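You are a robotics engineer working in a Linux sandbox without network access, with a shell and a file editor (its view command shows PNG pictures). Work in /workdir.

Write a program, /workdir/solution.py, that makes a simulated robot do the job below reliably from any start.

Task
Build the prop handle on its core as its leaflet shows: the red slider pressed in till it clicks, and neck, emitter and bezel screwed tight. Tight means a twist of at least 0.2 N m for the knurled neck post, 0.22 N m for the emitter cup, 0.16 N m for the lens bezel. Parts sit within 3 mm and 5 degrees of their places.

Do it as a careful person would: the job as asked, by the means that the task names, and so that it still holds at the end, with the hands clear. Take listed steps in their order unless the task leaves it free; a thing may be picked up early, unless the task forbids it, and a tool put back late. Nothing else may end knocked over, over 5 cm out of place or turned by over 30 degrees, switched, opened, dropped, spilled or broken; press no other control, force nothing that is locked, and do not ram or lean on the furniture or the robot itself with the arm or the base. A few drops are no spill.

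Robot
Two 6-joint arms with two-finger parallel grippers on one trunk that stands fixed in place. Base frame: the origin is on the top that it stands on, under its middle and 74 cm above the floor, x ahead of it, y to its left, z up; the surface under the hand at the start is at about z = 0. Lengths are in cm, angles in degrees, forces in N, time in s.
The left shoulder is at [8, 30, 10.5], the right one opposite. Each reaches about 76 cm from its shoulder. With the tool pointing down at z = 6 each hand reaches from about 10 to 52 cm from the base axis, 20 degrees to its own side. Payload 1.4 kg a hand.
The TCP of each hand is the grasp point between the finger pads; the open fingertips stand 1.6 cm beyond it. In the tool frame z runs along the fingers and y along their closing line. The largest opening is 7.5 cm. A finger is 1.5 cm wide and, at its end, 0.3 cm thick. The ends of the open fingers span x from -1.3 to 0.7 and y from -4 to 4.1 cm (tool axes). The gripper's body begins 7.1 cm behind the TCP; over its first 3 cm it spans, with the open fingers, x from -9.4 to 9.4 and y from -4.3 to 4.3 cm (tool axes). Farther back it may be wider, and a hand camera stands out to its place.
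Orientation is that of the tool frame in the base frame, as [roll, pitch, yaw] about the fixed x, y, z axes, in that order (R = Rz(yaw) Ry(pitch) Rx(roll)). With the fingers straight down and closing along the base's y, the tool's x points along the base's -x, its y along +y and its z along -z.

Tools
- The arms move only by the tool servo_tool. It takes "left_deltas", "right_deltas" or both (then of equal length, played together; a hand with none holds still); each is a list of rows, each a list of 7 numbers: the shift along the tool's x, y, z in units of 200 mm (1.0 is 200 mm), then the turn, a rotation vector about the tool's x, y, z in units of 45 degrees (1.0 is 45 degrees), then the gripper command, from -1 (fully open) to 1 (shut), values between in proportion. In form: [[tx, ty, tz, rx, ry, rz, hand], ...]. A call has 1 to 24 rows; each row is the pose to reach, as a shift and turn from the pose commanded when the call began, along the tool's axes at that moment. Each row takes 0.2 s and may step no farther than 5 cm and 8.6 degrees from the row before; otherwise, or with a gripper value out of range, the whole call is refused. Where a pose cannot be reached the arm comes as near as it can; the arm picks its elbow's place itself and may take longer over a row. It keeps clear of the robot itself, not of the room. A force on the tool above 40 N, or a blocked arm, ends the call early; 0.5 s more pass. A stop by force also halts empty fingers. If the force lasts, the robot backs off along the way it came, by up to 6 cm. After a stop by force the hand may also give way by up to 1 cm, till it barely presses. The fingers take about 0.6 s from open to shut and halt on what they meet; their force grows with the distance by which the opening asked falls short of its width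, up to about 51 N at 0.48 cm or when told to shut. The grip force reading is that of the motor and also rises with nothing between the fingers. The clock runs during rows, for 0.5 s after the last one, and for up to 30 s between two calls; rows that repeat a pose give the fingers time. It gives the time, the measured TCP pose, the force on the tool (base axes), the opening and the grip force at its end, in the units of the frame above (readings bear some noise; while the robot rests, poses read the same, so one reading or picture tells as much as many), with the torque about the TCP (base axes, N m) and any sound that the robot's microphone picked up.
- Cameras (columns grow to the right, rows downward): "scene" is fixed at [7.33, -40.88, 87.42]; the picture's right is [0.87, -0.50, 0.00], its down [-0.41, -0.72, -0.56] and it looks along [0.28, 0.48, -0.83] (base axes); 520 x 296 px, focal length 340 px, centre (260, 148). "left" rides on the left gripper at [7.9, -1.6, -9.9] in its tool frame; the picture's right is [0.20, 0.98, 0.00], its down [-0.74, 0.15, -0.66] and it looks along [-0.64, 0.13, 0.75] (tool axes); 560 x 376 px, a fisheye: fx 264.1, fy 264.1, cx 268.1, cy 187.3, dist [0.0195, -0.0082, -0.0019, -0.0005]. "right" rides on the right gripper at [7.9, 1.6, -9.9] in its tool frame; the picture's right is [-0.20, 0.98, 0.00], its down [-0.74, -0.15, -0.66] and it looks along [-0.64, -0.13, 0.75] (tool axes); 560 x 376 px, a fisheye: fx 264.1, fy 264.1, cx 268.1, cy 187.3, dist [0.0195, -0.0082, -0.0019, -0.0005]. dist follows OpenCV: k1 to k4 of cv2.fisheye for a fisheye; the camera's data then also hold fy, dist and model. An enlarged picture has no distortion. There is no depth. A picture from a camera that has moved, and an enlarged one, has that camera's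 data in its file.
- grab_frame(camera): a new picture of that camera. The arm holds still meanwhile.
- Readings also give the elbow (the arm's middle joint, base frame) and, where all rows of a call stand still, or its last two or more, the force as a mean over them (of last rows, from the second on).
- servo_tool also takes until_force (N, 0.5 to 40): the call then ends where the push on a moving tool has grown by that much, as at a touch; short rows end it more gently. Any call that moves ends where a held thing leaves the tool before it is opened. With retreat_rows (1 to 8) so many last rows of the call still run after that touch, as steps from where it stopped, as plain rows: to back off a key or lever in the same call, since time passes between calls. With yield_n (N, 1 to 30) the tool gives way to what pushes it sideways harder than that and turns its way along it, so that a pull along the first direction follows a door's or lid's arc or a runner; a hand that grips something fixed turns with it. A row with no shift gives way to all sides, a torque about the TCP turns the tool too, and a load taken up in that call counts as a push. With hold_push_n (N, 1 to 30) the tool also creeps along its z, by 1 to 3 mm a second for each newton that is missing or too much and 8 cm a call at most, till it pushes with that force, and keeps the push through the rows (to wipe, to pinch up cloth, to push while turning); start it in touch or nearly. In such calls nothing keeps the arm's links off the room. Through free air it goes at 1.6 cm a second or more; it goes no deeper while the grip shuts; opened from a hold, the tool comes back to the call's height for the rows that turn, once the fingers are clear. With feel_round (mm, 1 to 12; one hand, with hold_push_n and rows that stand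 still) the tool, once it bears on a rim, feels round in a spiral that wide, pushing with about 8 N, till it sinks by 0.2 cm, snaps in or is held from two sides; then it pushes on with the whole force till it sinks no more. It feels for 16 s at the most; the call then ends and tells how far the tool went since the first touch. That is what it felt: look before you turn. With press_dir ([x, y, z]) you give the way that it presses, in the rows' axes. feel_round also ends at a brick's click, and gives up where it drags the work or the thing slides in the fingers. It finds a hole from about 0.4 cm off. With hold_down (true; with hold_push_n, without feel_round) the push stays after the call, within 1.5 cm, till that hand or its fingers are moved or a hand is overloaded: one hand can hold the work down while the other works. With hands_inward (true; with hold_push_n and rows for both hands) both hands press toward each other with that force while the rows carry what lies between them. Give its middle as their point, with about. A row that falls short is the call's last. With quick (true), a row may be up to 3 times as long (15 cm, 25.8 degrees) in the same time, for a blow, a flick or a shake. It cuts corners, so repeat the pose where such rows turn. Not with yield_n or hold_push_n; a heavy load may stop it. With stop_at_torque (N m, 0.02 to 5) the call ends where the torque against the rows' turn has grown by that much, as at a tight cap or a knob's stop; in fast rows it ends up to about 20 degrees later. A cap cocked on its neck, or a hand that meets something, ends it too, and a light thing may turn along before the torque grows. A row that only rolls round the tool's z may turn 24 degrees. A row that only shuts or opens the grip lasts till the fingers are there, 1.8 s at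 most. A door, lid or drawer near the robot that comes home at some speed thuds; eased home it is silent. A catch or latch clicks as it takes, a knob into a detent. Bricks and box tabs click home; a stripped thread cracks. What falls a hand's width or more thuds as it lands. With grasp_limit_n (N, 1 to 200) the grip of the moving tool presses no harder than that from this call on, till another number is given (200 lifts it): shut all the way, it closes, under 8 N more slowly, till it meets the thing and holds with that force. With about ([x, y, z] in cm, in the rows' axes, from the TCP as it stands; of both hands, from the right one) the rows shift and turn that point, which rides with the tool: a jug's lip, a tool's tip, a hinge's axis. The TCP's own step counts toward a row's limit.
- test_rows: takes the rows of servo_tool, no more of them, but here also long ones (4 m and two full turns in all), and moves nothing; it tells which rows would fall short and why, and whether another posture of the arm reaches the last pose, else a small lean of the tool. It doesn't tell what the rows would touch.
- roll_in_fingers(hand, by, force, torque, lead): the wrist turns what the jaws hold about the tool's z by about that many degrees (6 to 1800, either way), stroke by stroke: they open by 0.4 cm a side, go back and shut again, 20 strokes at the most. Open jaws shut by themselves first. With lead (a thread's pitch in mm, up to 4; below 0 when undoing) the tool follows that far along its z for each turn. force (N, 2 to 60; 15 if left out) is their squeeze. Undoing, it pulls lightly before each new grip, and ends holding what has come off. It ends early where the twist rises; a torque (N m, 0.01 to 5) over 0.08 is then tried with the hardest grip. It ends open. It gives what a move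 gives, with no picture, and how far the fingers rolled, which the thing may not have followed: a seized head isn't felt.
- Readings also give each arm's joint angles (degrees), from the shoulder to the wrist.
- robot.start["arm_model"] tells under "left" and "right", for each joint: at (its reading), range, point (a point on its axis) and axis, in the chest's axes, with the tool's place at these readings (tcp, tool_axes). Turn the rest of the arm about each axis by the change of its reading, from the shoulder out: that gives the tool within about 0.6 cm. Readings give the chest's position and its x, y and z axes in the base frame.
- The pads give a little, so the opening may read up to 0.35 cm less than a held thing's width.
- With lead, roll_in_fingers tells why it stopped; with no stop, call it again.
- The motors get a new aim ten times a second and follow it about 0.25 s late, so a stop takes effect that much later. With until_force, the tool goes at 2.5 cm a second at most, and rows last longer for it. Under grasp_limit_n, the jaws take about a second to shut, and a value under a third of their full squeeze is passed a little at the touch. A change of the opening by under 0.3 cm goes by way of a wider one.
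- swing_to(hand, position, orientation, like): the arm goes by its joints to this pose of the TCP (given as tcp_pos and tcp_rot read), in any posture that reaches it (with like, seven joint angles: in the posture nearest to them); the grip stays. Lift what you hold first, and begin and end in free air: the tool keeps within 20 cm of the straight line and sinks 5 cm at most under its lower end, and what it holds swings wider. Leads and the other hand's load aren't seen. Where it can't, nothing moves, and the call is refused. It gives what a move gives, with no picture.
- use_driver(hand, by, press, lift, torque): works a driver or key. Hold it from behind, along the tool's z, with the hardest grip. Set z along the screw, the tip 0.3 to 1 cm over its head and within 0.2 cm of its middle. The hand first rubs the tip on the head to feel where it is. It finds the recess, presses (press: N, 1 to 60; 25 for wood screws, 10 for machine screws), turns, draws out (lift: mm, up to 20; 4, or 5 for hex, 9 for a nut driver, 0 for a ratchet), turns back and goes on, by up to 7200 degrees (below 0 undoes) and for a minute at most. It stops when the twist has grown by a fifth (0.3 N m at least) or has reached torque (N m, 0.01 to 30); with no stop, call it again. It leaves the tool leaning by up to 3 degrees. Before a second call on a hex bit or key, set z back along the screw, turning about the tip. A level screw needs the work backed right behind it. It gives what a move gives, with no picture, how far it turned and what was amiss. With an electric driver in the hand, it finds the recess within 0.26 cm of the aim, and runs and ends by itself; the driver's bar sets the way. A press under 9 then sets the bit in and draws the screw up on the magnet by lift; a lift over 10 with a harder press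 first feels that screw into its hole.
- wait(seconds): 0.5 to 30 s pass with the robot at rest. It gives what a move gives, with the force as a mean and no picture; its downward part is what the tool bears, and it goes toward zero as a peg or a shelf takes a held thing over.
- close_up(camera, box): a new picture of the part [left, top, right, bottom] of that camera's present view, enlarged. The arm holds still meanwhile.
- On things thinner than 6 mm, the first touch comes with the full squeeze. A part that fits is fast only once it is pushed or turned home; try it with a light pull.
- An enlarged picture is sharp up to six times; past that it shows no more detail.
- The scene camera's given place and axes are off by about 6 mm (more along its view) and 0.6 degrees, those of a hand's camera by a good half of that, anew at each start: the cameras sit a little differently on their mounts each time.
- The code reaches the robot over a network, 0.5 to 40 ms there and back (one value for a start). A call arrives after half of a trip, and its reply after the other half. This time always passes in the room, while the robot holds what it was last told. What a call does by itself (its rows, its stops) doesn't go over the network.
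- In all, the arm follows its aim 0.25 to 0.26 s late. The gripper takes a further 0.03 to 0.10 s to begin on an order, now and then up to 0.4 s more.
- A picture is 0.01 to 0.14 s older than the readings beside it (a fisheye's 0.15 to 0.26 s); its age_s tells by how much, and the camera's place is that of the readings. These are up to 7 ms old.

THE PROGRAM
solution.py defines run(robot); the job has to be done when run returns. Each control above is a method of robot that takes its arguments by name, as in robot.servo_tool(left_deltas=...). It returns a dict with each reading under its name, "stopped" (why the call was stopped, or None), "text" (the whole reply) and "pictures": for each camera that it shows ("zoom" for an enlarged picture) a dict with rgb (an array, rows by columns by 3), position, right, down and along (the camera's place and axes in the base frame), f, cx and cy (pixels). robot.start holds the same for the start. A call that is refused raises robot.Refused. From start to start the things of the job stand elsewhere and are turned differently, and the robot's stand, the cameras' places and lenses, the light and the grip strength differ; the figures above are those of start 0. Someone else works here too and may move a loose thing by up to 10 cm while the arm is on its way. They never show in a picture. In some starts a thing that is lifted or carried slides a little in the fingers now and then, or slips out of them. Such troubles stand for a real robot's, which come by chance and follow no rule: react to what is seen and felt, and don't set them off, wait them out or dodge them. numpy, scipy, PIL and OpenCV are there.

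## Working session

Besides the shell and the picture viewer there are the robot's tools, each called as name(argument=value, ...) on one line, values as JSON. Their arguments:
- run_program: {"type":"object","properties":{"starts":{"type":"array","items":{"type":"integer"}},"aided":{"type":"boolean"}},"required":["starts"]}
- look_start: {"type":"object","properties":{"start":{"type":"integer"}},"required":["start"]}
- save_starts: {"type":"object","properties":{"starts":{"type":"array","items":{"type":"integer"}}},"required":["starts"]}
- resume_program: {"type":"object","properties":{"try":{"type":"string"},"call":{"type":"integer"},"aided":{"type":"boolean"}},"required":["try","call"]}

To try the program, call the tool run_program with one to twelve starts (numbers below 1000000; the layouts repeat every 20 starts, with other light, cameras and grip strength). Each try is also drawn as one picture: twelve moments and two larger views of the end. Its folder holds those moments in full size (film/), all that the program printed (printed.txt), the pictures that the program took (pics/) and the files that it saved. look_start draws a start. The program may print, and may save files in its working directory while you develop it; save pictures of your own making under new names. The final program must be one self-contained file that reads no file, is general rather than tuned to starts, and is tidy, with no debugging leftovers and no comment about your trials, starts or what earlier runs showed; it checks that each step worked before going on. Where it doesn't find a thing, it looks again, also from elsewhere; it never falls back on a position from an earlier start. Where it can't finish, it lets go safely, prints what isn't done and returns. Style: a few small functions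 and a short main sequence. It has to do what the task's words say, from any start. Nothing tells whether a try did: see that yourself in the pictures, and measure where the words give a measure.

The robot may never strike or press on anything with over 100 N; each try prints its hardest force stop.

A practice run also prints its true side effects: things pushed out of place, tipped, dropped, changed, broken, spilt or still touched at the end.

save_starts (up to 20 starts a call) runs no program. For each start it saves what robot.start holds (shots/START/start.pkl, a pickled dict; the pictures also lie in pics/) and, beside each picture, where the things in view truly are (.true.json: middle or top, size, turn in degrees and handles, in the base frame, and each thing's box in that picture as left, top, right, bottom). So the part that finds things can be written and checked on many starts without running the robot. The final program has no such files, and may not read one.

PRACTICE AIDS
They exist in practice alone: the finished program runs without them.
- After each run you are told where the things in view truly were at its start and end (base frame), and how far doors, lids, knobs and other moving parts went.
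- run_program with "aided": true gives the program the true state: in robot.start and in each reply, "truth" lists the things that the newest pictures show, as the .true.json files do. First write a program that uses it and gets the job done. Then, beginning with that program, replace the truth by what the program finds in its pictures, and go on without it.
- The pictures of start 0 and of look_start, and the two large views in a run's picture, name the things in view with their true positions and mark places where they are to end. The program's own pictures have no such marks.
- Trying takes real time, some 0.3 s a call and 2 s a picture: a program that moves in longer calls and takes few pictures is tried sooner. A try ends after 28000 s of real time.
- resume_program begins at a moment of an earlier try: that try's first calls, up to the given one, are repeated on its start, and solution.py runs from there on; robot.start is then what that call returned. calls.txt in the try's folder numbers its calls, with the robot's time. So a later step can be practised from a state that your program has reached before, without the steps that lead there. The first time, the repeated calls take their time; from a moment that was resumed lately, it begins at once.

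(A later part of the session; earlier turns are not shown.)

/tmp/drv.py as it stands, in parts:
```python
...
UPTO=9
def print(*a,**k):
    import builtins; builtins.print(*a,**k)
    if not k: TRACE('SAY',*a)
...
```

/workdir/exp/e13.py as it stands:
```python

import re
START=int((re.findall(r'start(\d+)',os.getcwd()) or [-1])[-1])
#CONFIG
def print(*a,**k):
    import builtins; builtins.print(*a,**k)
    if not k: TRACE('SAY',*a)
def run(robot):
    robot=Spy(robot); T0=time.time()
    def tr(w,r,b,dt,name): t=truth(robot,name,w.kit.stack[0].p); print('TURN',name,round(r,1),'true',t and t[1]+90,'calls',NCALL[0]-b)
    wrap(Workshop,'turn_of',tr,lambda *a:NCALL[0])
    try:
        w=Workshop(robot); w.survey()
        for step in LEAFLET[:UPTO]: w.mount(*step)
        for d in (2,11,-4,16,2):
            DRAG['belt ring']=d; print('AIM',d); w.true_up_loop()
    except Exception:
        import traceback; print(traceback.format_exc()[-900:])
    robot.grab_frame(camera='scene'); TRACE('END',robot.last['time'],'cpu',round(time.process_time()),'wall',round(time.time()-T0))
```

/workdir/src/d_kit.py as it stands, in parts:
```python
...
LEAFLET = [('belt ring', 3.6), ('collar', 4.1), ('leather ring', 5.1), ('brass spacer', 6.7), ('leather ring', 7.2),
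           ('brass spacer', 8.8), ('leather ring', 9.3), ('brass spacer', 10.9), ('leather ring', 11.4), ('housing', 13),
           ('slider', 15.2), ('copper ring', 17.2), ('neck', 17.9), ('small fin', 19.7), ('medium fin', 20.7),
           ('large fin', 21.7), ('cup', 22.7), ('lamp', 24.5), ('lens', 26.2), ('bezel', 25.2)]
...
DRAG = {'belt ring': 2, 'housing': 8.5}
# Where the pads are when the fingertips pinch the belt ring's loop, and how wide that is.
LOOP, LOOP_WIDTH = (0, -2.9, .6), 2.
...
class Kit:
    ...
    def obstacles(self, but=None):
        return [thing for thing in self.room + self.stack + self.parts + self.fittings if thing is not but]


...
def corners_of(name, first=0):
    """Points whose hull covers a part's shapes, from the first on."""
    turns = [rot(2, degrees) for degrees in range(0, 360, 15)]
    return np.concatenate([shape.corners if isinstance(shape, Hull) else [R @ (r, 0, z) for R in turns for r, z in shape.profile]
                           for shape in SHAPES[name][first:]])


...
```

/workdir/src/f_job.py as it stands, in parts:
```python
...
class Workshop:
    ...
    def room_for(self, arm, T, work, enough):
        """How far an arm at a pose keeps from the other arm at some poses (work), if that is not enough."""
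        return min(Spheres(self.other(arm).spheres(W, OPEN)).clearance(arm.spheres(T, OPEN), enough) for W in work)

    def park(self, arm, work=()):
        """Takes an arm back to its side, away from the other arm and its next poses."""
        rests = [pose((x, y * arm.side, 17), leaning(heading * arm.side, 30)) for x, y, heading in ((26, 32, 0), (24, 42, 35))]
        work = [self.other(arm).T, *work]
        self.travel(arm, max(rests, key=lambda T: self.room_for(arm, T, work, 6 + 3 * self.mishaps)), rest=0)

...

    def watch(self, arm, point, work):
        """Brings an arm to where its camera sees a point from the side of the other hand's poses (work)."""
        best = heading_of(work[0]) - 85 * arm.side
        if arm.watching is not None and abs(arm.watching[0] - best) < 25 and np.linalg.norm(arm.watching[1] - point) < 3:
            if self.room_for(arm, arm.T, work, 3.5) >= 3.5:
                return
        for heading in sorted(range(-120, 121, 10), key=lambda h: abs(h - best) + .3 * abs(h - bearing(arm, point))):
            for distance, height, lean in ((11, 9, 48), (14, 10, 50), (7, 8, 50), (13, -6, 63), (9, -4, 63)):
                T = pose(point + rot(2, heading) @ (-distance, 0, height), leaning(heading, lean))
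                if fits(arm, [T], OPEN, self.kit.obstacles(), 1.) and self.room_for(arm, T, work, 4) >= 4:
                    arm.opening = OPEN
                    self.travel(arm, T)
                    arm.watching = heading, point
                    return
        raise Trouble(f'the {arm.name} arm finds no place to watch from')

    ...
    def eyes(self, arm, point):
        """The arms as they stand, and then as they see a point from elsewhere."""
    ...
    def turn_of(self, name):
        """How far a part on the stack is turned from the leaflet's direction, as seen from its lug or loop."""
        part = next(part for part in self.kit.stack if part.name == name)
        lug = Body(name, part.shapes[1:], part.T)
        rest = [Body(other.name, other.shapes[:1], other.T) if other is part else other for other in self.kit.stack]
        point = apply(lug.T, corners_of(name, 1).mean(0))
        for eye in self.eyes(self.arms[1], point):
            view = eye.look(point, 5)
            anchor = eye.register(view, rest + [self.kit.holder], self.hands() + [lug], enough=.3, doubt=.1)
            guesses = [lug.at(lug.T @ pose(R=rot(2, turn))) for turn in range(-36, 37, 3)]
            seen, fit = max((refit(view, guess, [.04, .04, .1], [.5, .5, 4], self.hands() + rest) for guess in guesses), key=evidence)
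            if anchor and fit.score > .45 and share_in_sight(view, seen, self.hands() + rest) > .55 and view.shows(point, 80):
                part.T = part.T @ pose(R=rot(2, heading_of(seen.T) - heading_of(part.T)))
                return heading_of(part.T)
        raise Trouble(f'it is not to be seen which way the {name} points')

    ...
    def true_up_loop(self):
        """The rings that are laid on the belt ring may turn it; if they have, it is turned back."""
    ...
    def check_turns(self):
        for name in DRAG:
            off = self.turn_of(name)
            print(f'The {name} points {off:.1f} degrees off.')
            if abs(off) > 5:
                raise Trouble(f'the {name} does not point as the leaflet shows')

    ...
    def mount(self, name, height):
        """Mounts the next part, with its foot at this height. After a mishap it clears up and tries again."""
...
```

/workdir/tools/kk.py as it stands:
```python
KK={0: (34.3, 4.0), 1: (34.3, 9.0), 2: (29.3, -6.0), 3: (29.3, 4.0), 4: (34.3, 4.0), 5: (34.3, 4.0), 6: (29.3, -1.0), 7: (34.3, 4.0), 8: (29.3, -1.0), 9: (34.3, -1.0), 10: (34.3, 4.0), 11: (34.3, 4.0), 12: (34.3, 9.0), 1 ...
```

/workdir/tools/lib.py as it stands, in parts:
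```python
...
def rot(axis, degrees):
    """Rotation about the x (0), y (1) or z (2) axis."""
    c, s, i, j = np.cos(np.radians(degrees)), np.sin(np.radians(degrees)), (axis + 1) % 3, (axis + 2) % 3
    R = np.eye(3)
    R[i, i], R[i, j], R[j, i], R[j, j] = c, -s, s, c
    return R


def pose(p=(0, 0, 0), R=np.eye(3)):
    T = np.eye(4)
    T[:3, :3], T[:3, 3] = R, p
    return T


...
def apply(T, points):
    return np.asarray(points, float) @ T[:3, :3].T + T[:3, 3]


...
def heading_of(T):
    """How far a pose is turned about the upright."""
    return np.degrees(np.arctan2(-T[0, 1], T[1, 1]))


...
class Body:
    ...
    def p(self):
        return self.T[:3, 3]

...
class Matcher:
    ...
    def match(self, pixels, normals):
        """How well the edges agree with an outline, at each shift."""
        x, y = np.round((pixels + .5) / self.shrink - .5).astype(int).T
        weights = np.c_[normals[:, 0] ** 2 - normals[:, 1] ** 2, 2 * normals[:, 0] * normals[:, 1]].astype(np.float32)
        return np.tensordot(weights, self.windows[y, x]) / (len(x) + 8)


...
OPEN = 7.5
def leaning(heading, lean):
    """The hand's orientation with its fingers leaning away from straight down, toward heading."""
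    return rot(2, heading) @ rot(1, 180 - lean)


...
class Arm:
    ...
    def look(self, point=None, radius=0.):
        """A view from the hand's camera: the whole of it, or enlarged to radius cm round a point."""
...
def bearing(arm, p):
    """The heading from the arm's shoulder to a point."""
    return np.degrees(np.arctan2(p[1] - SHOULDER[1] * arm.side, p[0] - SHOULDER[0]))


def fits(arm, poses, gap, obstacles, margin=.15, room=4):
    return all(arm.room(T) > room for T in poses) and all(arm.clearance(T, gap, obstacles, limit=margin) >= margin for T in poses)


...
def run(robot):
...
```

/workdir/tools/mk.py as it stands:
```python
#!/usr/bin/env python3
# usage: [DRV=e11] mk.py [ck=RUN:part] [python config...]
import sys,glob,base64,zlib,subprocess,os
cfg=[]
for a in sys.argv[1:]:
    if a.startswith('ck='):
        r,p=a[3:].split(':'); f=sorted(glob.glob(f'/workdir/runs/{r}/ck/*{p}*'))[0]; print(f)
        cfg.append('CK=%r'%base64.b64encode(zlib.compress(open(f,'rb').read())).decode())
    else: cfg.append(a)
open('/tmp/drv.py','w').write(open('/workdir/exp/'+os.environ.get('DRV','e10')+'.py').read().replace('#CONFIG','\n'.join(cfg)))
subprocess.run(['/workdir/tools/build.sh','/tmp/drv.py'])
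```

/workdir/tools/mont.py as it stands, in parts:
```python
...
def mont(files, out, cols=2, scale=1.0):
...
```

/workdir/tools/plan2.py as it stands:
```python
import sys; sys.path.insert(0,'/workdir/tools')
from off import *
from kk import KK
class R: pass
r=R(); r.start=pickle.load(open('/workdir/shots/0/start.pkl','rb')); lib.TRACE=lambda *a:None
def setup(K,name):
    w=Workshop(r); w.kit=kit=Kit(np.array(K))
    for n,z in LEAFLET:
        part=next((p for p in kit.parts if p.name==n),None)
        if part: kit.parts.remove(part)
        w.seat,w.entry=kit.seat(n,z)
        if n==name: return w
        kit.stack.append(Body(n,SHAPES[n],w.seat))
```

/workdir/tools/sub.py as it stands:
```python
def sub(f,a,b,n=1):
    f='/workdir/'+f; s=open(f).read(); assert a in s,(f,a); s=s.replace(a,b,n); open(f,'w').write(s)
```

run_program(starts=[2,5,13,6], aided=true)

```text
start 2: the program ran to its end; ended at 825 s after 502 calls; force stops 0; side effects: none; picture: runs/054_start2/film.png
truly, at the start (base frame, cm): belt ring middle [29.3, 4.1, 2.3], turned -90.0 degrees; ribbed collar middle [37.1, 20.0, 2.5], turned -90.0 degrees; leather grip ring middle [21.5, 12.5, 2.8], turned -90.0 degrees; brass spacer middle [29.3, 27.5, 2.3], turned -90.0 degrees; leather grip ring middle [37.1, 5.0, 2.8], turned -90.0 degrees; brass spacer middle [21.5, 20.0, 2.3], turned -90.0 degrees; leather grip ring middle [29.3, 12.5, 2.8], turned -90.0 degrees; brass spacer middle [21.5, 5.0, 2.3], turned -90.0 degrees; leather grip ring middle [37.1, 12.5, 2.8], turned -90.0 degrees; switch housing middle [28.6, 20.0, 4.1], turned -90.0 degrees; copper ring middle [21.5, -32.6, 2.4], turned -90.0 degrees; small cooling fin middle [21.5, -17.0, 2.5], turned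 -90.0 degrees; medium cooling fin middle [37.1, -32.6, 2.5], turned -90.0 degrees; large cooling fin middle [29.3, -17.0, 2.5], turned -90.0 degrees; lamp module middle [12.3, -0.2, 1.2], turned -103.0 degrees; green lens middle [18.6, -8.5, 2.2], turned 99.0 degrees
truly, at the end (base frame, cm): belt ring middle [28.5, -6.9, 3.8], turned -88.0 degrees; ribbed collar middle [28.5, -6.0, 4.6], turned -127.0 degrees; leather grip ring middle [28.5, -6.0, 5.9], turned -91.0 degrees; brass spacer middle [28.5, -6.0, 6.9], turned -129.0 degrees; leather grip ring middle [28.5, -6.0, 8.0], turned -94.0 degrees; brass spacer middle [28.5, -5.9, 9.0], turned -165.0 degrees; leather grip ring middle [28.5, -6.0, 10.0], turned -128.0 degrees; brass spacer middle [28.5, -6.0, 11.1], turned -92.0 degrees; leather grip ring middle [28.5, -6.0, 12.1], turned -129.0 degrees; switch housing middle [28.6, 20.0, 4.1], turned -90.0 degrees; copper ring middle [21.5, -32.6, 2.4], turned -90.0 degrees; small cooling fin middle [21.5, -17.0, 2.5], turned -90.0 degrees; medium cooling fin middle [37.1, -32.6, 2.5], turned -90.0 degrees; large cooling fin middle [29.3, -17.0, 2.5], turned -90.0 degrees; lamp module middle [12.3, -0.2, 1.2], turned -103.0 degrees; green lens middle [18.6, -8.5, 2.2], turned 99.0 degrees
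AIM 2
Mishap: it is not to be seen which way the belt ring points.
Mishap: it is not to be seen which way the belt ring points.
Mishap: it is not to be seen which way the belt ring points.
Mishap: it is not to be seen which way the belt ring points.
Mishap: it is not to be seen which way the belt ring points.
Mishap: it is not to be seen which way the belt ring points.
AIM 11
Mishap: it is not to be seen which way the belt ring points.
Mishap: it is not to be seen which way the belt ring points.
Mishap: it is not to be seen which way the belt ring points.
Mishap: it is not to be seen which way the belt ring points.
Mishap: it is not to be seen which way the belt ring points.
Mishap: it is not to be seen which way the belt ring points.
AIM -4
Mishap: it is not to be seen which way the belt ring points.
Mishap: it is not to be seen which way the belt ring points.
Mishap: it is not to be seen which way the belt ring points.
Mishap: it is not to be seen which way the belt ring points.
Mishap: it is not to be seen which way the belt ring points.
Mishap: it is not to be seen which way the belt ring points.
AIM 16
Mishap: it is not to be seen which way the belt ring points.
Mishap: it is not to be seen which way the belt ring points.
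Mishap: it is not to be seen which way the belt ring points.
Mishap: it is not to be seen which way the belt ring points.
Mishap: it is not to be seen which way the belt ring points.
Mishap: it is not to be seen which way the belt ring points.
AIM 2
Mishap: it is not to be seen which way the belt ring points.
Mishap: it is not to be seen which way the belt ring points.
Mishap: it is not to be seen which way the belt ring points.
Mishap: it is not to be seen which way the belt ring points.
Mishap: it is not to be seen which way the belt ring points.
Mishap: it is not to be seen which way the belt ring points.

start 5: the program ran to its end; ended at 643 s after 388 calls; force stops 0; side effects: none; picture: runs/054_start5/film.png
truly, at the start (base frame, cm): belt ring middle [34.3, 14.1, 2.3], turned -90.0 degrees; ribbed collar middle [42.1, 30.0, 2.5], turned -90.0 degrees; leather grip ring middle [26.5, 22.5, 2.8], turned -90.0 degrees; brass spacer middle [34.3, 37.5, 2.3], turned -90.0 degrees; leather grip ring middle [42.1, 15.0, 2.8], turned -90.0 degrees; brass spacer middle [26.5, 30.0, 2.3], turned -90.0 degrees; leather grip ring middle [34.3, 22.5, 2.8], turned -90.0 degrees; brass spacer middle [26.5, 15.0, 2.3], turned -90.0 degrees; leather grip ring middle [42.1, 22.5, 2.8], turned -90.0 degrees; switch housing middle [33.6, 30.0, 4.1], turned -90.0 degrees; copper ring middle [26.5, -22.6, 2.4], turned -90.0 degrees; small cooling fin middle [26.5, -7.0, 2.5], turned -90.0 degrees; medium cooling fin middle [42.1, -22.6, 2.5], turned -90.0 degrees; large cooling fin middle [34.3, -7.0, 2.5], turned -90.0 degrees; lamp module middle [35.0, -28.9, 2.4], turned -126.0 degrees; green lens middle [18.4, -19.1, 1.0], turned 48.0 degrees
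truly, at the end (base frame, cm): belt ring middle [33.5, 3.2, 3.8], turned -86.0 degrees; ribbed collar middle [33.5, 4.1, 4.6], turned -149.0 degrees; leather grip ring middle [33.5, 4.1, 5.9], turned -163.0 degrees; brass spacer middle [33.5, 4.0, 6.9], turned -147.0 degrees; leather grip ring middle [33.4, 4.0, 8.0], turned -120.0 degrees; brass spacer middle [33.4, 4.0, 9.0], turned -149.0 degrees; leather grip ring middle [33.5, 4.0, 10.0], turned -119.0 degrees; brass spacer middle [33.5, 4.0, 11.1], turned -112.0 degrees; leather grip ring middle [33.5, 4.0, 12.1], turned -119.0 degrees; switch housing middle [33.6, 30.0, 4.1], turned -90.0 degrees; copper ring middle [26.5, -22.6, 2.4], turned -90.0 degrees; small cooling fin middle [26.5, -7.0, 2.5], turned -90.0 degrees; medium cooling fin middle [42.1, -22.6, 2.5], turned -90.0 degrees; large cooling fin middle [34.3, -7.0, 2.5], turned -90.0 degrees; lamp module middle [35.0, -28.9, 2.4], turned -126.0 degrees; green lens middle [18.4, -19.1, 1.0], turned 48.0 degrees
Mishap: the belt ring does not sit on the stack as it should.
AIM 2
Mishap: it is not to be seen which way the belt ring points.
TURN belt ring 1.3 true 2.0 calls 1
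AIM 11
TURN belt ring 1.2 true 2.0 calls 1
Mishap: the belt ring has turned by -10 degrees.
TURN belt ring 9.0 true 9.0 calls 1
AIM -4
TURN belt ring 9.6 true 9.0 calls 1
Mishap: the belt ring has turned by 14 degrees.
TURN belt ring -2.4 true -2.0 calls 1
AIM 16
TURN belt ring -2.7 true -2.0 calls 1
Mishap: the belt ring has turned by -19 degrees.
TURN belt ring 10.4 true 11.0 calls 1
Mishap: the belt ring has turned by -6 degrees.
TURN belt ring 15.3 true 16.0 calls 1
AIM 2
TURN belt ring 15.1 true 16.0 calls 1
Mishap: the belt ring has turned by 13 degrees.
TURN belt ring 3.0 true 4.0 calls 1

start 13: the program ran to its end; ended at 704 s after 469 calls; force stops 0; side effects: none; picture: runs/054_start13/film.png
truly, at the start (base frame, cm): belt ring middle [34.3, 24.1, 2.3], turned -90.0 degrees; ribbed collar middle [42.1, 40.0, 2.5], turned -90.0 degrees; leather grip ring middle [26.5, 32.5, 2.8], turned -90.0 degrees; brass spacer middle [34.3, 47.5, 2.3], turned -90.0 degrees; leather grip ring middle [42.1, 25.0, 2.8], turned -90.0 degrees; brass spacer middle [26.5, 40.0, 2.3], turned -90.0 degrees; leather grip ring middle [34.3, 32.5, 2.8], turned -90.0 degrees; brass spacer middle [26.5, 25.0, 2.3], turned -90.0 degrees; leather grip ring middle [42.1, 32.5, 2.8], turned -90.0 degrees; switch housing middle [33.6, 40.0, 4.1], turned -90.0 degrees; copper ring middle [26.5, -12.6, 2.4], turned -90.0 degrees; small cooling fin middle [26.5, 3.0, 2.5], turned -90.0 degrees; medium cooling fin middle [42.1, -12.6, 2.5], turned -90.0 degrees; large cooling fin middle [34.3, 3.0, 2.5], turned -90.0 degrees; lamp module middle [47.4, -7.1, 2.4], turned 19.0 degrees; green lens middle [17.7, 9.6, 1.0], turned 84.0 degrees
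truly, at the end (base frame, cm): belt ring middle [33.6, 13.2, 3.8], turned -86.0 degrees; ribbed collar middle [33.5, 14.1, 4.6], turned 160.0 degrees; leather grip ring middle [33.5, 14.1, 5.9], turned -164.0 degrees; brass spacer middle [33.5, 14.0, 6.9], turned -140.0 degrees; leather grip ring middle [33.5, 14.1, 8.0], turned -104.0 degrees; brass spacer middle [33.5, 14.0, 9.0], turned -177.0 degrees; leather grip ring middle [33.5, 14.0, 10.0], turned -141.0 degrees; brass spacer middle [33.5, 14.0, 11.1], turned -69.0 degrees; leather grip ring middle [33.5, 14.0, 12.1], turned -134.0 degrees; switch housing middle [33.6, 40.0, 4.1], turned -90.0 degrees; small cooling fin middle [26.5, 3.0, 2.5], turned -90.0 degrees; large cooling fin middle [34.3, 3.0, 2.5], turned -90.0 degrees; green lens middle [17.7, 9.6, 1.0], turned 84.0 degrees; switch slider middle [42.1, 3.0, 3.0], turned -90.0 degrees; lens bezel middle [43.4, -19.8, 2.6], turned 108.0 degrees; handle core middle [33.5, 14.0, 10.2], turned -90.0 degrees
Mishap: the left arm was stopped on its way: stopped in row 8 (left hand): the held thing left the tool; the commanded pose is now the measured one.
AIM 2
TURN belt ring 4.9 true 5.0 calls 2
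AIM 11
TURN belt ring 4.0 true 5.0 calls 4
Mishap: the belt ring has turned by -7 degrees.
TURN belt ring 10.2 true 10.0 calls 1
AIM -4
TURN belt ring 10.3 true 10.0 calls 1
Mishap: the belt ring has turned by 14 degrees.
TURN belt ring -0.1 true 0.0 calls 1
Mishap: the belt ring has turned by 4 degrees.
TURN belt ring -4.6 true -4.0 calls 1
AIM 16
TURN belt ring -4.7 true -4.0 calls 1
Mishap: the belt ring has turned by -21 degrees.
TURN belt ring 14.4 true 14.0 calls 1
AIM 2
TURN belt ring 14.3 true 14.0 calls 1
Mishap: the belt ring has turned by 12 degrees.
TURN belt ring 3.7 true 4.0 calls 1

start 6: the program ran to its end; ended at 859 s after 505 calls; force stops 0; side effects: none; picture: runs/054_start6/film.png
truly, at the start (base frame, cm): belt ring middle [29.3, 9.1, 2.3], turned -90.0 degrees; ribbed collar middle [37.1, 25.0, 2.5], turned -90.0 degrees; leather grip ring middle [21.5, 17.5, 2.8], turned -90.0 degrees; brass spacer middle [29.3, 32.5, 2.3], turned -90.0 degrees; leather grip ring middle [37.1, 10.0, 2.8], turned -90.0 degrees; brass spacer middle [21.5, 25.0, 2.3], turned -90.0 degrees; leather grip ring middle [29.3, 17.5, 2.8], turned -90.0 degrees; brass spacer middle [21.5, 10.0, 2.3], turned -90.0 degrees; leather grip ring middle [37.1, 17.5, 2.8], turned -90.0 degrees; switch housing middle [28.6, 25.0, 4.1], turned -90.0 degrees; copper ring middle [21.5, -27.6, 2.4], turned -90.0 degrees; small cooling fin middle [21.5, -12.0, 2.5], turned -90.0 degrees; medium cooling fin middle [37.1, -27.6, 2.5], turned -90.0 degrees; large cooling fin middle [29.3, -12.0, 2.5], turned -90.0 degrees; lamp module middle [11.5, -18.0, 1.2], turned 146.0 degrees; green lens middle [12.2, -0.7, 1.0], turned -77.0 degrees
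truly, at the end (base frame, cm): belt ring middle [28.5, -1.8, 3.8], turned -85.0 degrees; ribbed collar middle [28.5, -1.0, 4.6], turned -126.0 degrees; leather grip ring middle [28.5, -1.0, 5.9], turned -54.0 degrees; brass spacer middle [28.5, -1.0, 6.9], turned -162.0 degrees; leather grip ring middle [28.5, -1.0, 8.0], turned -126.0 degrees; brass spacer middle [28.5, -0.9, 9.0], turned -54.0 degrees; leather grip ring middle [28.5, -0.9, 10.0], turned -126.0 degrees; brass spacer middle [28.5, -0.9, 11.1], turned -89.0 degrees; leather grip ring middle [28.5, -0.9, 12.1], turned -125.0 degrees; switch housing middle [28.6, 25.0, 4.1], turned -90.0 degrees; copper ring middle [21.5, -27.6, 2.4], turned -90.0 degrees; small cooling fin middle [21.5, -12.0, 2.5], turned -90.0 degrees; medium cooling fin middle [37.1, -27.6, 2.5], turned -90.0 degrees; large cooling fin middle [29.3, -12.0, 2.5], turned -90.0 degrees; lamp module middle [11.5, -18.0, 1.2], turned 146.0 degrees; green lens middle [12.2, -0.7, 1.0], turned -77.0 degrees
AIM 2
Mishap: it is not to be seen which way the belt ring points.
Mishap: it is not to be seen which way the belt ring points.
Mishap: it is not to be seen which way the belt ring points.
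Mishap: it is not to be seen which way the belt ring points.
Mishap: it is not to be seen which way the belt ring points.
Mishap: it is not to be seen which way the belt ring points.
AIM 11
Mishap: it is not to be seen which way the belt ring points.
Mishap: it is not to be seen which way the belt ring points.
Mishap: it is not to be seen which way the belt ring points.
Mishap: it is not to be seen which way the belt ring points.
Mishap: it is not to be seen which way the belt ring points.
Mishap: it is not to be seen which way the belt ring points.
AIM -4
Mishap: it is not to be seen which way the belt ring points.
Mishap: it is not to be seen which way the belt ring points.
Mishap: it is not to be seen which way the belt ring points.
Mishap: it is not to be seen which way the belt ring points.
Mishap: it is not to be seen which way the belt ring points.
Mishap: it is not to be seen which way the belt ring points.
AIM 16
Mishap: it is not to be seen which way the belt ring points.
Mishap: it is not to be seen which way the belt ring points.
Mishap: it is not to be seen which way the belt ring points.
Mishap: it is not to be seen which way the belt ring points.
Mishap: it is not to be seen which way the belt ring points.
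Mishap: it is not to be seen which way the belt ring points.
AIM 2
Mishap: it is not to be seen which way the belt ring points.
Mishap: it is not to be seen which way the belt ring points.
Mishap: it is not to be seen which way the belt ring points.
Mishap: it is not to be seen which way the belt ring points.
Mishap: it is not to be seen which way the belt ring points.
Mishap: it is not to be seen which way the belt ring points.
```

```bash
cd /workdir && ls runs/054_start2; ls runs/054_start2/pics | grep png | tail -8; cat tools/dbg.py | head -80; cat tools/mont.py
```

```text
calls.txt
film
film.png
fits
pics
printed.txt
rec
solution.py
trace.txt
540_zoom.png
542_zoom.png
544_zoom.png
545_zoom.png
546_zoom.png
548_zoom.png
550_zoom.png
551_scene.png

# ======== development hooks
import pickle, time, os
np.set_printoptions(precision=2,suppress=True,linewidth=200)
LOG=[]; NFIT=[0]; TAG=['']; NCALL=[0]
def draw(view,bodies,blockers=(),col=(255,0,255),im=None,scale=1):
    if im is None: im=cv2.resize(view.rgb,None,fx=scale,fy=scale,interpolation=cv2.INTER_CUBIC)
    for u in outline(view,bodies,blockers,5/scale)[1]: cv2.circle(im,tuple(np.round(((u+.5)*scale-.5)*16).astype(int)),10,col,-1,shift=4)
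    return im
def slim(v):
    w=copy.copy(v); w.rgb=cv2.imencode('.png',v.rgb)[1]; w.tones=w.gradients=None; return w.__dict__
def bslim(bs): return [(b.name,b.T.copy()) for b in bs if hasattr(b,'name')]
_init=Fit.__init__
def _fit(self,views,bodies,origin,C,blockers=(),*a,**k):
    t=time.process_time(); _init(self,views,bodies,origin,C,blockers,*a,**k)
    if OFFLINE: return
    os.makedirs('fits',exist_ok=True); n=NFIT[0]; NFIT[0]+=1
    ims=[draw(v,self.moved(self.x),blockers) for v in views]; h=max(i.shape[0] for i in ims)
    im=np.hstack([np.pad(i if i.shape[0]==296 else i[::-1,::-1],((0,h-i.shape[0]),(0,0),(0,0))) for i in ims])[...,::-1].copy()
    name=bodies[0].name if len(bodies)==1 else f'{len(bodies)} bodies'
    cv2.putText(im,f'{n} c{NCALL[0]} {TAG[0]} {name} s={self.score:.2f}',(3,14),0,.5,(0,255,255),1); cv2.imwrite(f'fits/{n:03d}.jpg',im)
    pickle.dump(dict(views=[slim(v) for v in views],bodies=bslim(bodies),origin=origin,C=C,blockers=bslim(blockers),x=self.x,score=self.score),open(f'fits/{n:03d}.pkl','wb'))
    TRACE(f'fit {n} {name} s={self.score:.2f} x={self.x[:3]} {np.degrees(self.x[3:])} cpu {time.process_time()-t:.1f}')
Fit.__init__=_fit
OFFLINE=False
def TRACE(*a):
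    with open('trace.txt','a') as f: print(f'[{NCALL[0]}]',*a,file=f)
def say(*a): print(*a); TRACE(*a)
class Spy:
    def __init__(s,robot): s.robot=robot; s.start=robot.start; s.Refused=robot.Refused; s.last=robot.start; s.truth={}
    def __getattr__(s,k):
        f=getattr(s.robot,k)
        def g(**kw):
            NCALL[0]+=1; r=f(**kw)
            if r.get('truth'): s.truth=r['truth']
            if 'time' in r and 'left_tcp_pos' in r:
                s.last=r; n='left' if 'left_deltas' in kw or kw.get('hand')=='left' else 'right'
                extra=[l for l in r['text'].split('\n') if not l.startswith(('left_','right_','time','chest')) and 'joints allow' not in l]
                TRACE(k,n[0],len(kw.get(n+'_deltas',())),{a:b for a,b in kw.items() if 'deltas' not in a} or '','t',r['time'],'p',r[n+'_tcp_pos'],'F',r[n+'_contact_force'],'M',r[n+'_moment'],'gap',r[n+'_finger_gap'],r[n+'_finger_force'],'|',r['stopped'] or '',' '.join(extra)[:400])
            return r
        return g
def save(): pickle.dump(LOG,open('log.pkl','wb'))
import base64,zlib
def truth(robot,name,near):
    ts=robot.truth; ts=ts['things'] if isinstance(ts,dict) and 'things' in ts else ts
    ts=[t for t in ts if name.split()[0] in t['name'] and not (name=='lens' and 'bezel' in t['name'])]
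    if ts: t=min(ts,key=lambda t:np.linalg.norm(np.array(t['centre'])-near)); return (t['centre'],t['yaw'],t['tilt'])
def wrap(cls,name,after=None,before=None):
    f=getattr(cls,name)
    def g(self,*a,**k):
        b=before(self,*a,**k) if before else None
        t=time.process_time(); r=f(self,*a,**k)
        if after: after(self,r,b,time.process_time()-t,*a,**k)
        return r
    setattr(cls,name,g)
def _meas(w,r,b,dt,arm,point,doubt):
    P=arm.T@arm.load.T; x=twist_between(b,P); tr=truth(w.robot,arm.load.name,point)
    TRACE('MEASURE',arm.load.name,'seen',r,'change',x[:3],np.degrees(x[3:]),'at',P[:3,3]-w.kit.stack[0].p,'tilt',round(angle(P[:3,2],UP),1),tr or '')
wrap(Workshop,'measure',_meas,lambda w,arm,*a:arm.T@arm.load.T)
wrap(Workshop,'plan',lambda w,r,b,dt,part,*a:TRACE('NOPLAN',part.name,part.p,round(dt,1)) if r is None else TRACE('CHOOSE',part.name,r[0].name,'heading',round(heading_of(part.T@r[1])),'lean',round(180-angle(r[1][:3,2],UP)),'cpu',round(dt,1)))
wrap(Workshop,'travel',lambda w,r,b,dt,arm,goal,**k:TRACE('TRAVEL',arm.name,goal[:3,3],round(heading_of(goal)),'cpu',round(dt,1)))
wrap(Workshop,'lead_down',lambda w,r,b,dt,arm,seat,*a:TRACE('DOWN',arm.load.name,(arm.T@arm.load.T)[:3,3]-seat[:3,3],a))
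wrap(Workshop,'check_seat',lambda w,r,b,dt,arm,**k:TRACE('SEAT',w.kit.stack[-1].name,round(heading_of(w.kit.stack[-1].T),1),truth(w.robot,w.kit.stack[-1].name,w.kit.stack[-1].p) or ''))
wrap(Workshop,'set_down',lambda w,r,b,dt,arm:TRACE('SETDOWN',arm.T[:3,3],'cpu',round(dt,1)))
wrap(Workshop,'pick',None,lambda w,arm,part,g:TRACE('PICK',part.name,arm.name,part.middle,'tilt',round(part.tilt),'heading',round(heading_of(part.T@g)),'slant',round(angle((part.T@g)[:3,2],-UP)),'lean',round(180-angle(g[:3,2],UP))))
def things(w,eye,point,keys,r=7):
    eye.look(point,r); ts=w.robot.truth; ts=ts['things'] if isinstance(ts,dict) and 'things' in ts else ts
    TRACE('TRUTH',[(t['name'],t['centre'],t['yaw'],t['tilt']) for t in ts if any(k in t['name'] for k in keys)])
_rec=recognise
def recognise(view,name,spot,kit,blockers,guess=None):
    global OFFLINE
    was,OFFLINE=OFFLINE,True; t=time.process_time(); p=_rec(view,name,spot,kit,blockers,guess); OFFLINE=was
    if not was:
        os.makedirs('rec',exist_ok=True); pickle.dump(dict(view=slim(view),name=name,spot=spot,K=kit.board.p[:2],parts=bslim([q for q in kit.parts if q is not guess]),guess=guess and guess.T,blockers=bslim(blockers),stack=bslim(kit.stack)),open(f'rec/{NCALL[0]:04d}.pkl','wb'))
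        cv2.imwrite(f'rec/{NCALL[0]:04d}.jpg',draw(view,[p] if p else [body('peg',spot-2*UP)],blockers)[::-1,::-1,::-1])
        TRACE('RECOGNISE',name,spot,p and (p.middle,round(angle(p.T[:3,2],UP))),'cpu',round(time.process_time()-t,1))
    return p
wrap(Arm,'servo',lambda a,r,b,dt,commands,**k:LOG.append(dict(n=NCALL[0],side=a.side,cmd=inverse(commands[-1],a.side),q=a.q,F=a.force,M=a.moment,stopped=r['stopped'],opt=k,T=a.T,gap=a.gap)))
def dump(w,extra=None):
    B=lambda bs:[(b.name,b.T,b.loose) for b in bs]
import sys, cv2, numpy as np
def mont(files, out, cols=2, scale=1.0):
    ims=[cv2.imread(f) for f in files]
    ims=[cv2.resize(i,None,fx=scale,fy=scale,interpolation=cv2.INTER_CUBIC if scale>1 else cv2.INTER_AREA) for i in ims]
    h=max(i.shape[0] for i in ims); w=max(i.shape[1] for i in ims)
    rows=(len(ims)+cols-1)//cols
    M=np.zeros((rows*h,cols*w,3),np.uint8)
    for k,(i,f) in enumerate(zip(ims,files)):
        i=i.copy(); cv2.putText(i,f.split('/')[-1][:-4],(3,12),0,0.4,(0,255,255),1)
        M[k//cols*h:k//cols*h+i.shape[0],k%cols*w:k%cols*w+i.shape[1]]=i
    cv2.imwrite(out,M)
if __name__=='__main__':
    mont(sys.argv[4:],sys.argv[1],int(sys.argv[2]),float(sys.argv[3]))
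```

```bash
cd /workdir && grep -n "TRAVEL\|bodies" runs/054_start2/trace.txt | tail -14; python3 - <<'E'
import re,subprocess
fs=[]
for d in ('054_start2','054_start6'):
    L=[l for l in open(f'runs/{d}/trace.txt') if ' fit ' in l]
    by={}
    for l in L:
        m=re.match(r'\[(\d+)\] fit (\d+) (.*) s=([\d.-]+)',l); by.setdefault(int(m[1]),[]).append((float(m[4]),int(m[2]),m[3]))
    for c in sorted(by)[-4:]:
        a=by[c][0]; b=max(by[c][1:]); print(d,c,a,b); fs.append(f'runs/{d}/fits/{b[1]:03d}.jpg')
subprocess.run(['python3','tools/mont.py','v/t.png','4','0.7',*fs])
E
```

```text
3615:[488] TRAVEL left [23.99  1.24 12.85] -60 cpu 0.0
3616:[489] fit 3138 11 bodies s=0.53 x=[-0.02 -0.07 -0.01] [-0.    0.   -0.06] cpu 0.2
3643:[490] fit 3164 11 bodies s=0.54 x=[-0.01  0.05 -0.01] [-0.06  0.01  0.07] cpu 0.2
3669:[491] fit 3190 11 bodies s=0.53 x=[-0.01 -0.07 -0.04] [-0.01  0.01 -0.05] cpu 0.2
3696:[492] TRAVEL right [ 16.33 -13.08  13.85] 20 cpu 0.0
3697:[493] fit 3216 11 bodies s=0.54 x=[-0.01  0.04 -0.01] [-0.05 -0.    0.06] cpu 0.2
3724:[494] TRAVEL left [23.99  1.24 12.85] -60 cpu 0.0
3725:[495] fit 3242 11 bodies s=0.53 x=[ 0.07  0.01 -0.03] [-0.04  0.02  0.08] cpu 0.2
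3752:[496] fit 3268 11 bodies s=0.54 x=[-0.    0.03 -0.01] [-0.08 -0.    0.06] cpu 0.2
3778:[497] fit 3294 11 bodies s=0.51 x=[ 0.07 -0.01 -0.06] [-0.05  0.07  0.08] cpu 0.2
3805:[498] TRAVEL right [ 16.33 -13.08  13.85] 20 cpu 0.0
3806:[499] fit 3320 11 bodies s=0.54 x=[-0.01  0.05 -0.01] [-0.04  0.03  0.06] cpu 0.2
3833:[500] TRAVEL left [23.99  1.24 12.85] -60 cpu 0.0
3834:[501] fit 3346 11 bodies s=0.49 x=[ 0.01 -0.08 -0.07] [-0.05  0.08 -0.02] cpu 0.2
054_start2 496 (0.54, 3268, '11 bodies') (0.35, 3279, 'belt ring')
054_start2 497 (0.51, 3294, '11 bodies') (0.58, 3307, 'belt ring')
054_start2 499 (0.54, 3320, '11 bodies') (0.37, 3331, 'belt ring')
054_start2 501 (0.49, 3346, '11 bodies') (0.49, 3359, 'belt ring')
054_start6 499 (0.56, 3268, '11 bodies') (0.37, 3280, 'belt ring')
054_start6 500 (0.49, 3294, '11 bodies') (0.48, 3308, 'belt ring')
054_start6 502 (0.58, 3320, '11 bodies') (0.41, 3332, 'belt ring')
054_start6 504 (0.47, 3346, '11 bodies') (0.51, 3360, 'belt ring')
```

View /workdir/v/t.png

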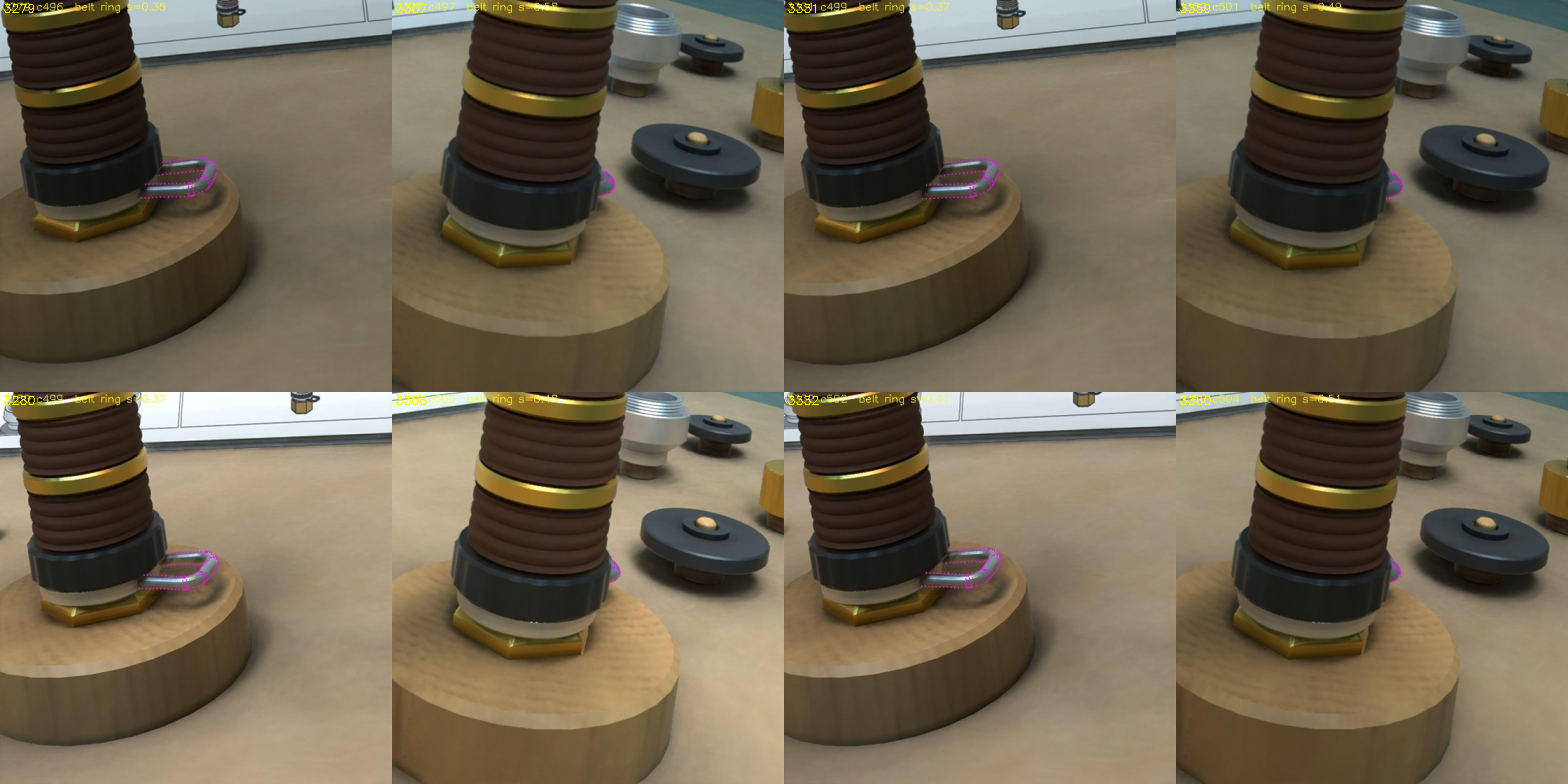

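```bash
cd /workdir && python3 - <<'E'
import re,subprocess,pickle,numpy as np
fs=[]
for d in ('054_start5','054_start13','054_start2','054_start6'):
    L=[l for l in open(f'runs/{d}/trace.txt') if ' fit ' in l]
    by={}
    for l in L:
        m=re.match(r'\[(\d+)\] fit (\d+) (.*) s=([\d.-]+) x=\[.*\] \[(.*)\]',l); by.setdefault(int(m[1]),[]).append((float(m[4]),int(m[2]),m[3],float(m[5].split()[2])))
    cs=[c for c in sorted(by) if len(by[c])==26][:14]
    for c in cs:
        a=by[c][0]; r=[(b[0],round(b[3]-36+3*i)) for i,b in enumerate(by[c][1:])]; best=max(r); other=max([x for x in r if abs(x[1]-best[1])>4] or [0])
        print(d,c,a[0],best,other)
    fs+= [f'runs/{d}/fits/{max(by[c][1:])[1]:03d}.jpg' for c in (cs[0],cs[-1])]
subprocess.run(['python3','tools/mont.py','v/t.png','4','0.7',*fs])
E
grep TRAVEL runs/054_start5/trace.txt | tail -8
```

```text
054_start5 323 0.63 (0.0, 36) (0.0, 30)
054_start5 324 0.49 (0.7, -2) (0.32, 9)
054_start5 326 0.54 (0.4, 1) (0.21, 24)
054_start5 328 0.47 (0.64, -1) (0.44, 19)
054_start5 329 0.55 (0.49, -1) (0.22, -12)
054_start5 330 0.55 (0.46, 0) (0.22, 9)
054_start5 343 0.58 (0.5, 9) (0.19, 23)
054_start5 344 0.6 (0.52, 1) (0.18, 15)
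054_start5 357 0.55 (0.54, -12) (0.16, 39)
054_start5 358 0.55 (0.59, 0) (0.25, -9)
054_start5 367 0.58 (0.62, 13) (0.22, 3)
054_start5 376 0.58 (0.61, 5) (0.27, -1)
054_start5 377 0.59 (0.62, 0) (0.22, 9)
054_start5 387 0.56 (0.57, -12) (0.23, -7)
054_start13 400 0.56 (0.0, 36) (0.0, 30)
054_start13 401 0.52 (0.47, 0) (0.29, 6)
054_start13 402 0.56 (0.0, 36) (0.0, 30)
054_start13 403 0.53 (0.45, 1) (0.3, 14)
054_start13 405 0.54 (0.51, -1) (0.25, 4)
054_start13 419 0.55 (0.61, 6) (0.24, 15)
054_start13 420 0.56 (0.59, 0) (0.25, -9)
054_start13 431 0.59 (0.52, -10) (0.17, 35)
054_start13 443 0.56 (0.53, -4) (0.16, -18)
054_start13 444 0.55 (0.52, 0) (0.19, 10)
054_start13 456 0.54 (0.6, 19) (0.21, 28)
054_start13 457 0.55 (0.59, 0) (0.21, 10)
054_start13 468 0.59 (0.59, -10) (0.16, 37)
054_start2 322 0.62 (0.0, 36) (0.0, 30)
054_start2 323 0.56 (0.56, 0) (0.24, -7)
054_start2 325 0.55 (0.37, 0) (0.36, 5)
054_start2 327 0.52 (0.48, 0) (0.32, 9)
054_start2 328 0.54 (0.38, 2) (0.37, -3)
054_start2 329 0.53 (0.54, -1) (0.43, 10)
054_start2 331 0.54 (0.4, -1) (0.35, 4)
054_start2 333 0.53 (0.48, 0) (0.43, 10)
054_start2 334 0.54 (0.38, 0) (0.34, -6)
054_start2 335 0.53 (0.56, 0) (0.43, 9)
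054_start2 337 0.54 (0.39, -3) (0.37, 2)
054_start2 339 0.53 (0.48, 0) (0.43, 9)
054_start2 340 0.54 (0.39, 1) (0.38, -4)
054_start2 341 0.53 (0.5, 0) (0.43, 9)
054_start6 325 0.68 (0.0, 36) (0.0, 30)
054_start6 326 0.54 (0.53, 0) (0.35, 14)
054_start6 328 0.58 (0.41, -3) (0.28, 3)
054_start6 330 0.47 (0.51, 0) (0.28, 6)
054_start6 331 0.58 (0.4, -3) (0.32, 2)
054_start6 332 0.47 (0.58, 0) (0.44, 6)
054_start6 334 0.57 (0.4, -4) (0.33, 1)
054_start6 336 0.46 (0.51, 0) (0.44, 6)
054_start6 337 0.57 (0.39, -4) (0.35, 1)
054_start6 338 0.46 (0.52, 0) (0.44, 6)
054_start6 340 0.57 (0.39, -4) (0.31, 1)
054_start6 342 0.46 (0.57, 0) (0.44, 6)
054_start6 343 0.58 (0.38, -4) (0.3, 1)
054_start6 344 0.47 (0.54, 0) (0.44, 6)
[325] TRAVEL right [23.16 -7.7  13.85] 40 cpu 0.1
[327] TRAVEL left [26.82  9.72 12.85] -50 cpu 0.1
[332] TRAVEL right [35.21 -1.89  8.11] 106 cpu 0.2
[345] TRAVEL left [26. 32. 17.] 0 cpu 0.3
[346] TRAVEL right [33.32 -2.05  8.11] 86 cpu 0.1
[359] TRAVEL right [35.45 -1.83  8.11] 106 cpu 0.1
[368] TRAVEL right [35.86 -1.7   8.11] 110 cpu 0.0
[378] TRAVEL right [33.97 -2.06  8.11] 92 cpu 0.1
```

View /workdir/v/t.png

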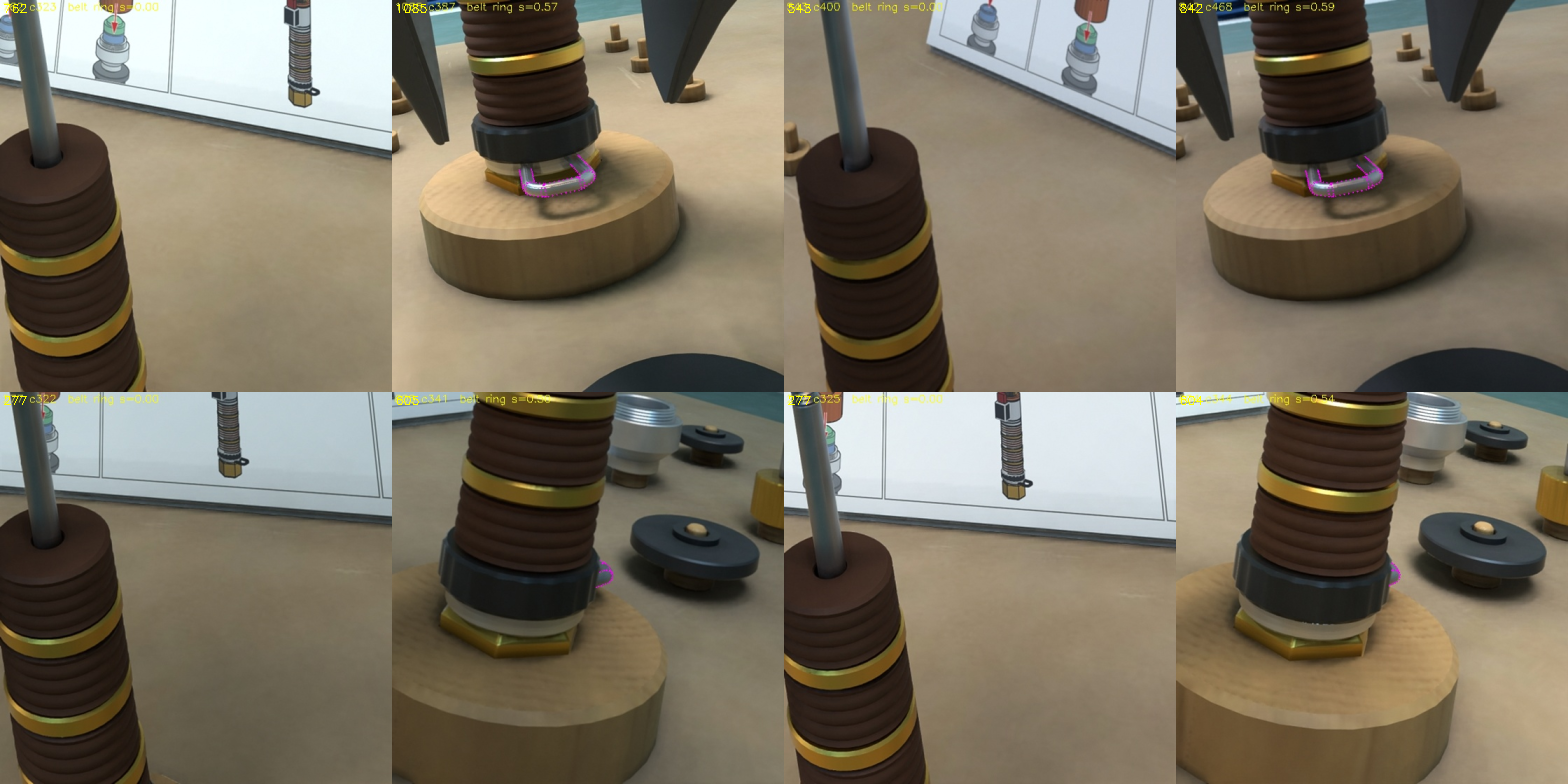

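```bash
cd /workdir && export OMP_NUM_THREADS=1 OPENBLAS_NUM_THREADS=1 && python3 - <<'E'
import sys; sys.path.insert(0,'tools')
from sub import sub
f='src/f_job.py'
sub(f,'''    def watch(self, arm, point, work):
        """Brings an arm to where its camera sees a point from the side of the other hand's poses (work)."""
        best = heading_of(work[0]) - 85 * arm.side
''','''    def watch(self, arm, point, work, best=None):
        """Brings an arm to where its camera sees a point: at about the best heading, or from the side of the other hand's poses (work)."""
        best = heading_of(work[0]) - 85 * arm.side if best is None else best
''')
sub(f,'''        point = apply(lug.T, corners_of(name, 1).mean(0))
        for eye in self.eyes(self.arms[1], point):
            view = eye.look(point, 5)
''','''        (left, eye), point = self.arms, apply(lug.T, corners_of(name, 1).mean(0))
        self.park(left)
        for aside in (-10, -40, 20):
            self.watch(eye, point, [left.T], FACING[name] + aside)
            view = eye.look(point, 5)
''')
sub(f,"if anchor and fit.score > .45 and share_in_sight","if anchor and fit.score > .37 and share_in_sight")
sub('src/d_kit.py','''# Where the pads are when''','''# The headings at which the right hand has a good view of their loop and lug.
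FACING = {'belt ring': 90, 'housing': 30}
# Where the pads are when''')
E
sed -i 's/for d in (2,11,-4,16,2):/for d in AIMS:/' exp/e13.py
python3 - <<'E'
import sys; sys.path.insert(0,'/workdir/tools')
from sub import sub
sub('exp/e13.py',"""w.true_up_loop()
""","""w.true_up_loop()
        for step in LEAFLET[UPTO:]: w.mount(*step)
        w.check_turns()
""")
E
DRV=e13 tools/mk.py UPTO=9 'AIMS=(2,11,2)' && python3 - <<'E'
import sys; sys.path.insert(0,'/workdir/tools')
from plan2 import *
for K in sorted(set(KK.values())):
  for stage,name in (('housing','belt ring'),('bezel','belt ring'),('bezel','housing')):
    w=setup(K,stage)
    part=next(p for p in w.kit.stack if p.name==name); point=apply(part.T,corners_of(name,1).mean(0)); arm=w.arms[1]
    L=pose((26,32,17),leaning(0,30)); out=[]
    for aside in (-10,-40,20):
        best=FACING[name]+aside
        r=next(((h,d) for h in sorted(range(-120, 121, 10), key=lambda h: abs(h - best) + .3 * abs(h - bearing(arm, point))) for d,hh,l in ((11, 9, 48), (14, 10, 50), (7, 8, 50), (13, -6, 63), (9, -4, 63)) for T in [pose(point + rot(2, h) @ (-d, 0, hh), leaning(h, l))] if fits(arm, [T], OPEN, w.kit.obstacles(), 1.) and w.room_for(arm, T, [L], 4) >= 4),None)
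        out.append(r)
    print(K,stage,name,out)
E
```

```text
(29.3, -6.0) housing belt ring [(80, 11), (50, 7), (110, 7)]
(29.3, -6.0) bezel belt ring [(80, 11), (50, 7), (110, 7)]
(29.3, -6.0) bezel housing [(20, 11), (10, 7), (50, 11)]
(29.3, -1.0) housing belt ring [(80, 11), (50, 11), (110, 11)]
(29.3, -1.0) bezel belt ring [(80, 11), (50, 11), (110, 11)]
(29.3, -1.0) bezel housing [(20, 7), (10, 7), (50, 11)]
(29.3, 4.0) housing belt ring [(80, 11), (50, 11), (110, 11)]
(29.3, 4.0) bezel belt ring [(80, 11), (50, 11), (110, 11)]
(29.3, 4.0) bezel housing [(20, 7), (20, 7), (50, 11)]
(34.3, -1.0) housing belt ring [(80, 11), (50, 11), (110, 7)]
(34.3, -1.0) bezel belt ring [(80, 11), (50, 11), (110, 7)]
(34.3, -1.0) bezel housing [(20, 11), (0, 7), (50, 11)]
(34.3, 4.0) housing belt ring [(80, 11), (50, 11), (110, 11)]
(34.3, 4.0) bezel belt ring [(80, 11), (50, 11), (110, 11)]
(34.3, 4.0) bezel housing [(20, 11), (0, 7), (50, 11)]
(34.3, 9.0) housing belt ring [(80, 11), (50, 11), (110, 11)]
(34.3, 9.0) bezel belt ring [(80, 11), (50, 11), (110, 11)]
(34.3, 9.0) bezel housing [(20, 11), (10, 11), (50, 11)]
(34.3, 14.0) housing belt ring [(80, 11), (50, 11), (110, 11)]
(34.3, 14.0) bezel belt ring [(80, 11), (50, 11), (110, 11)]
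(34.3, 14.0) bezel housing [(20, 11), (10, 7), (50, 11)]
```

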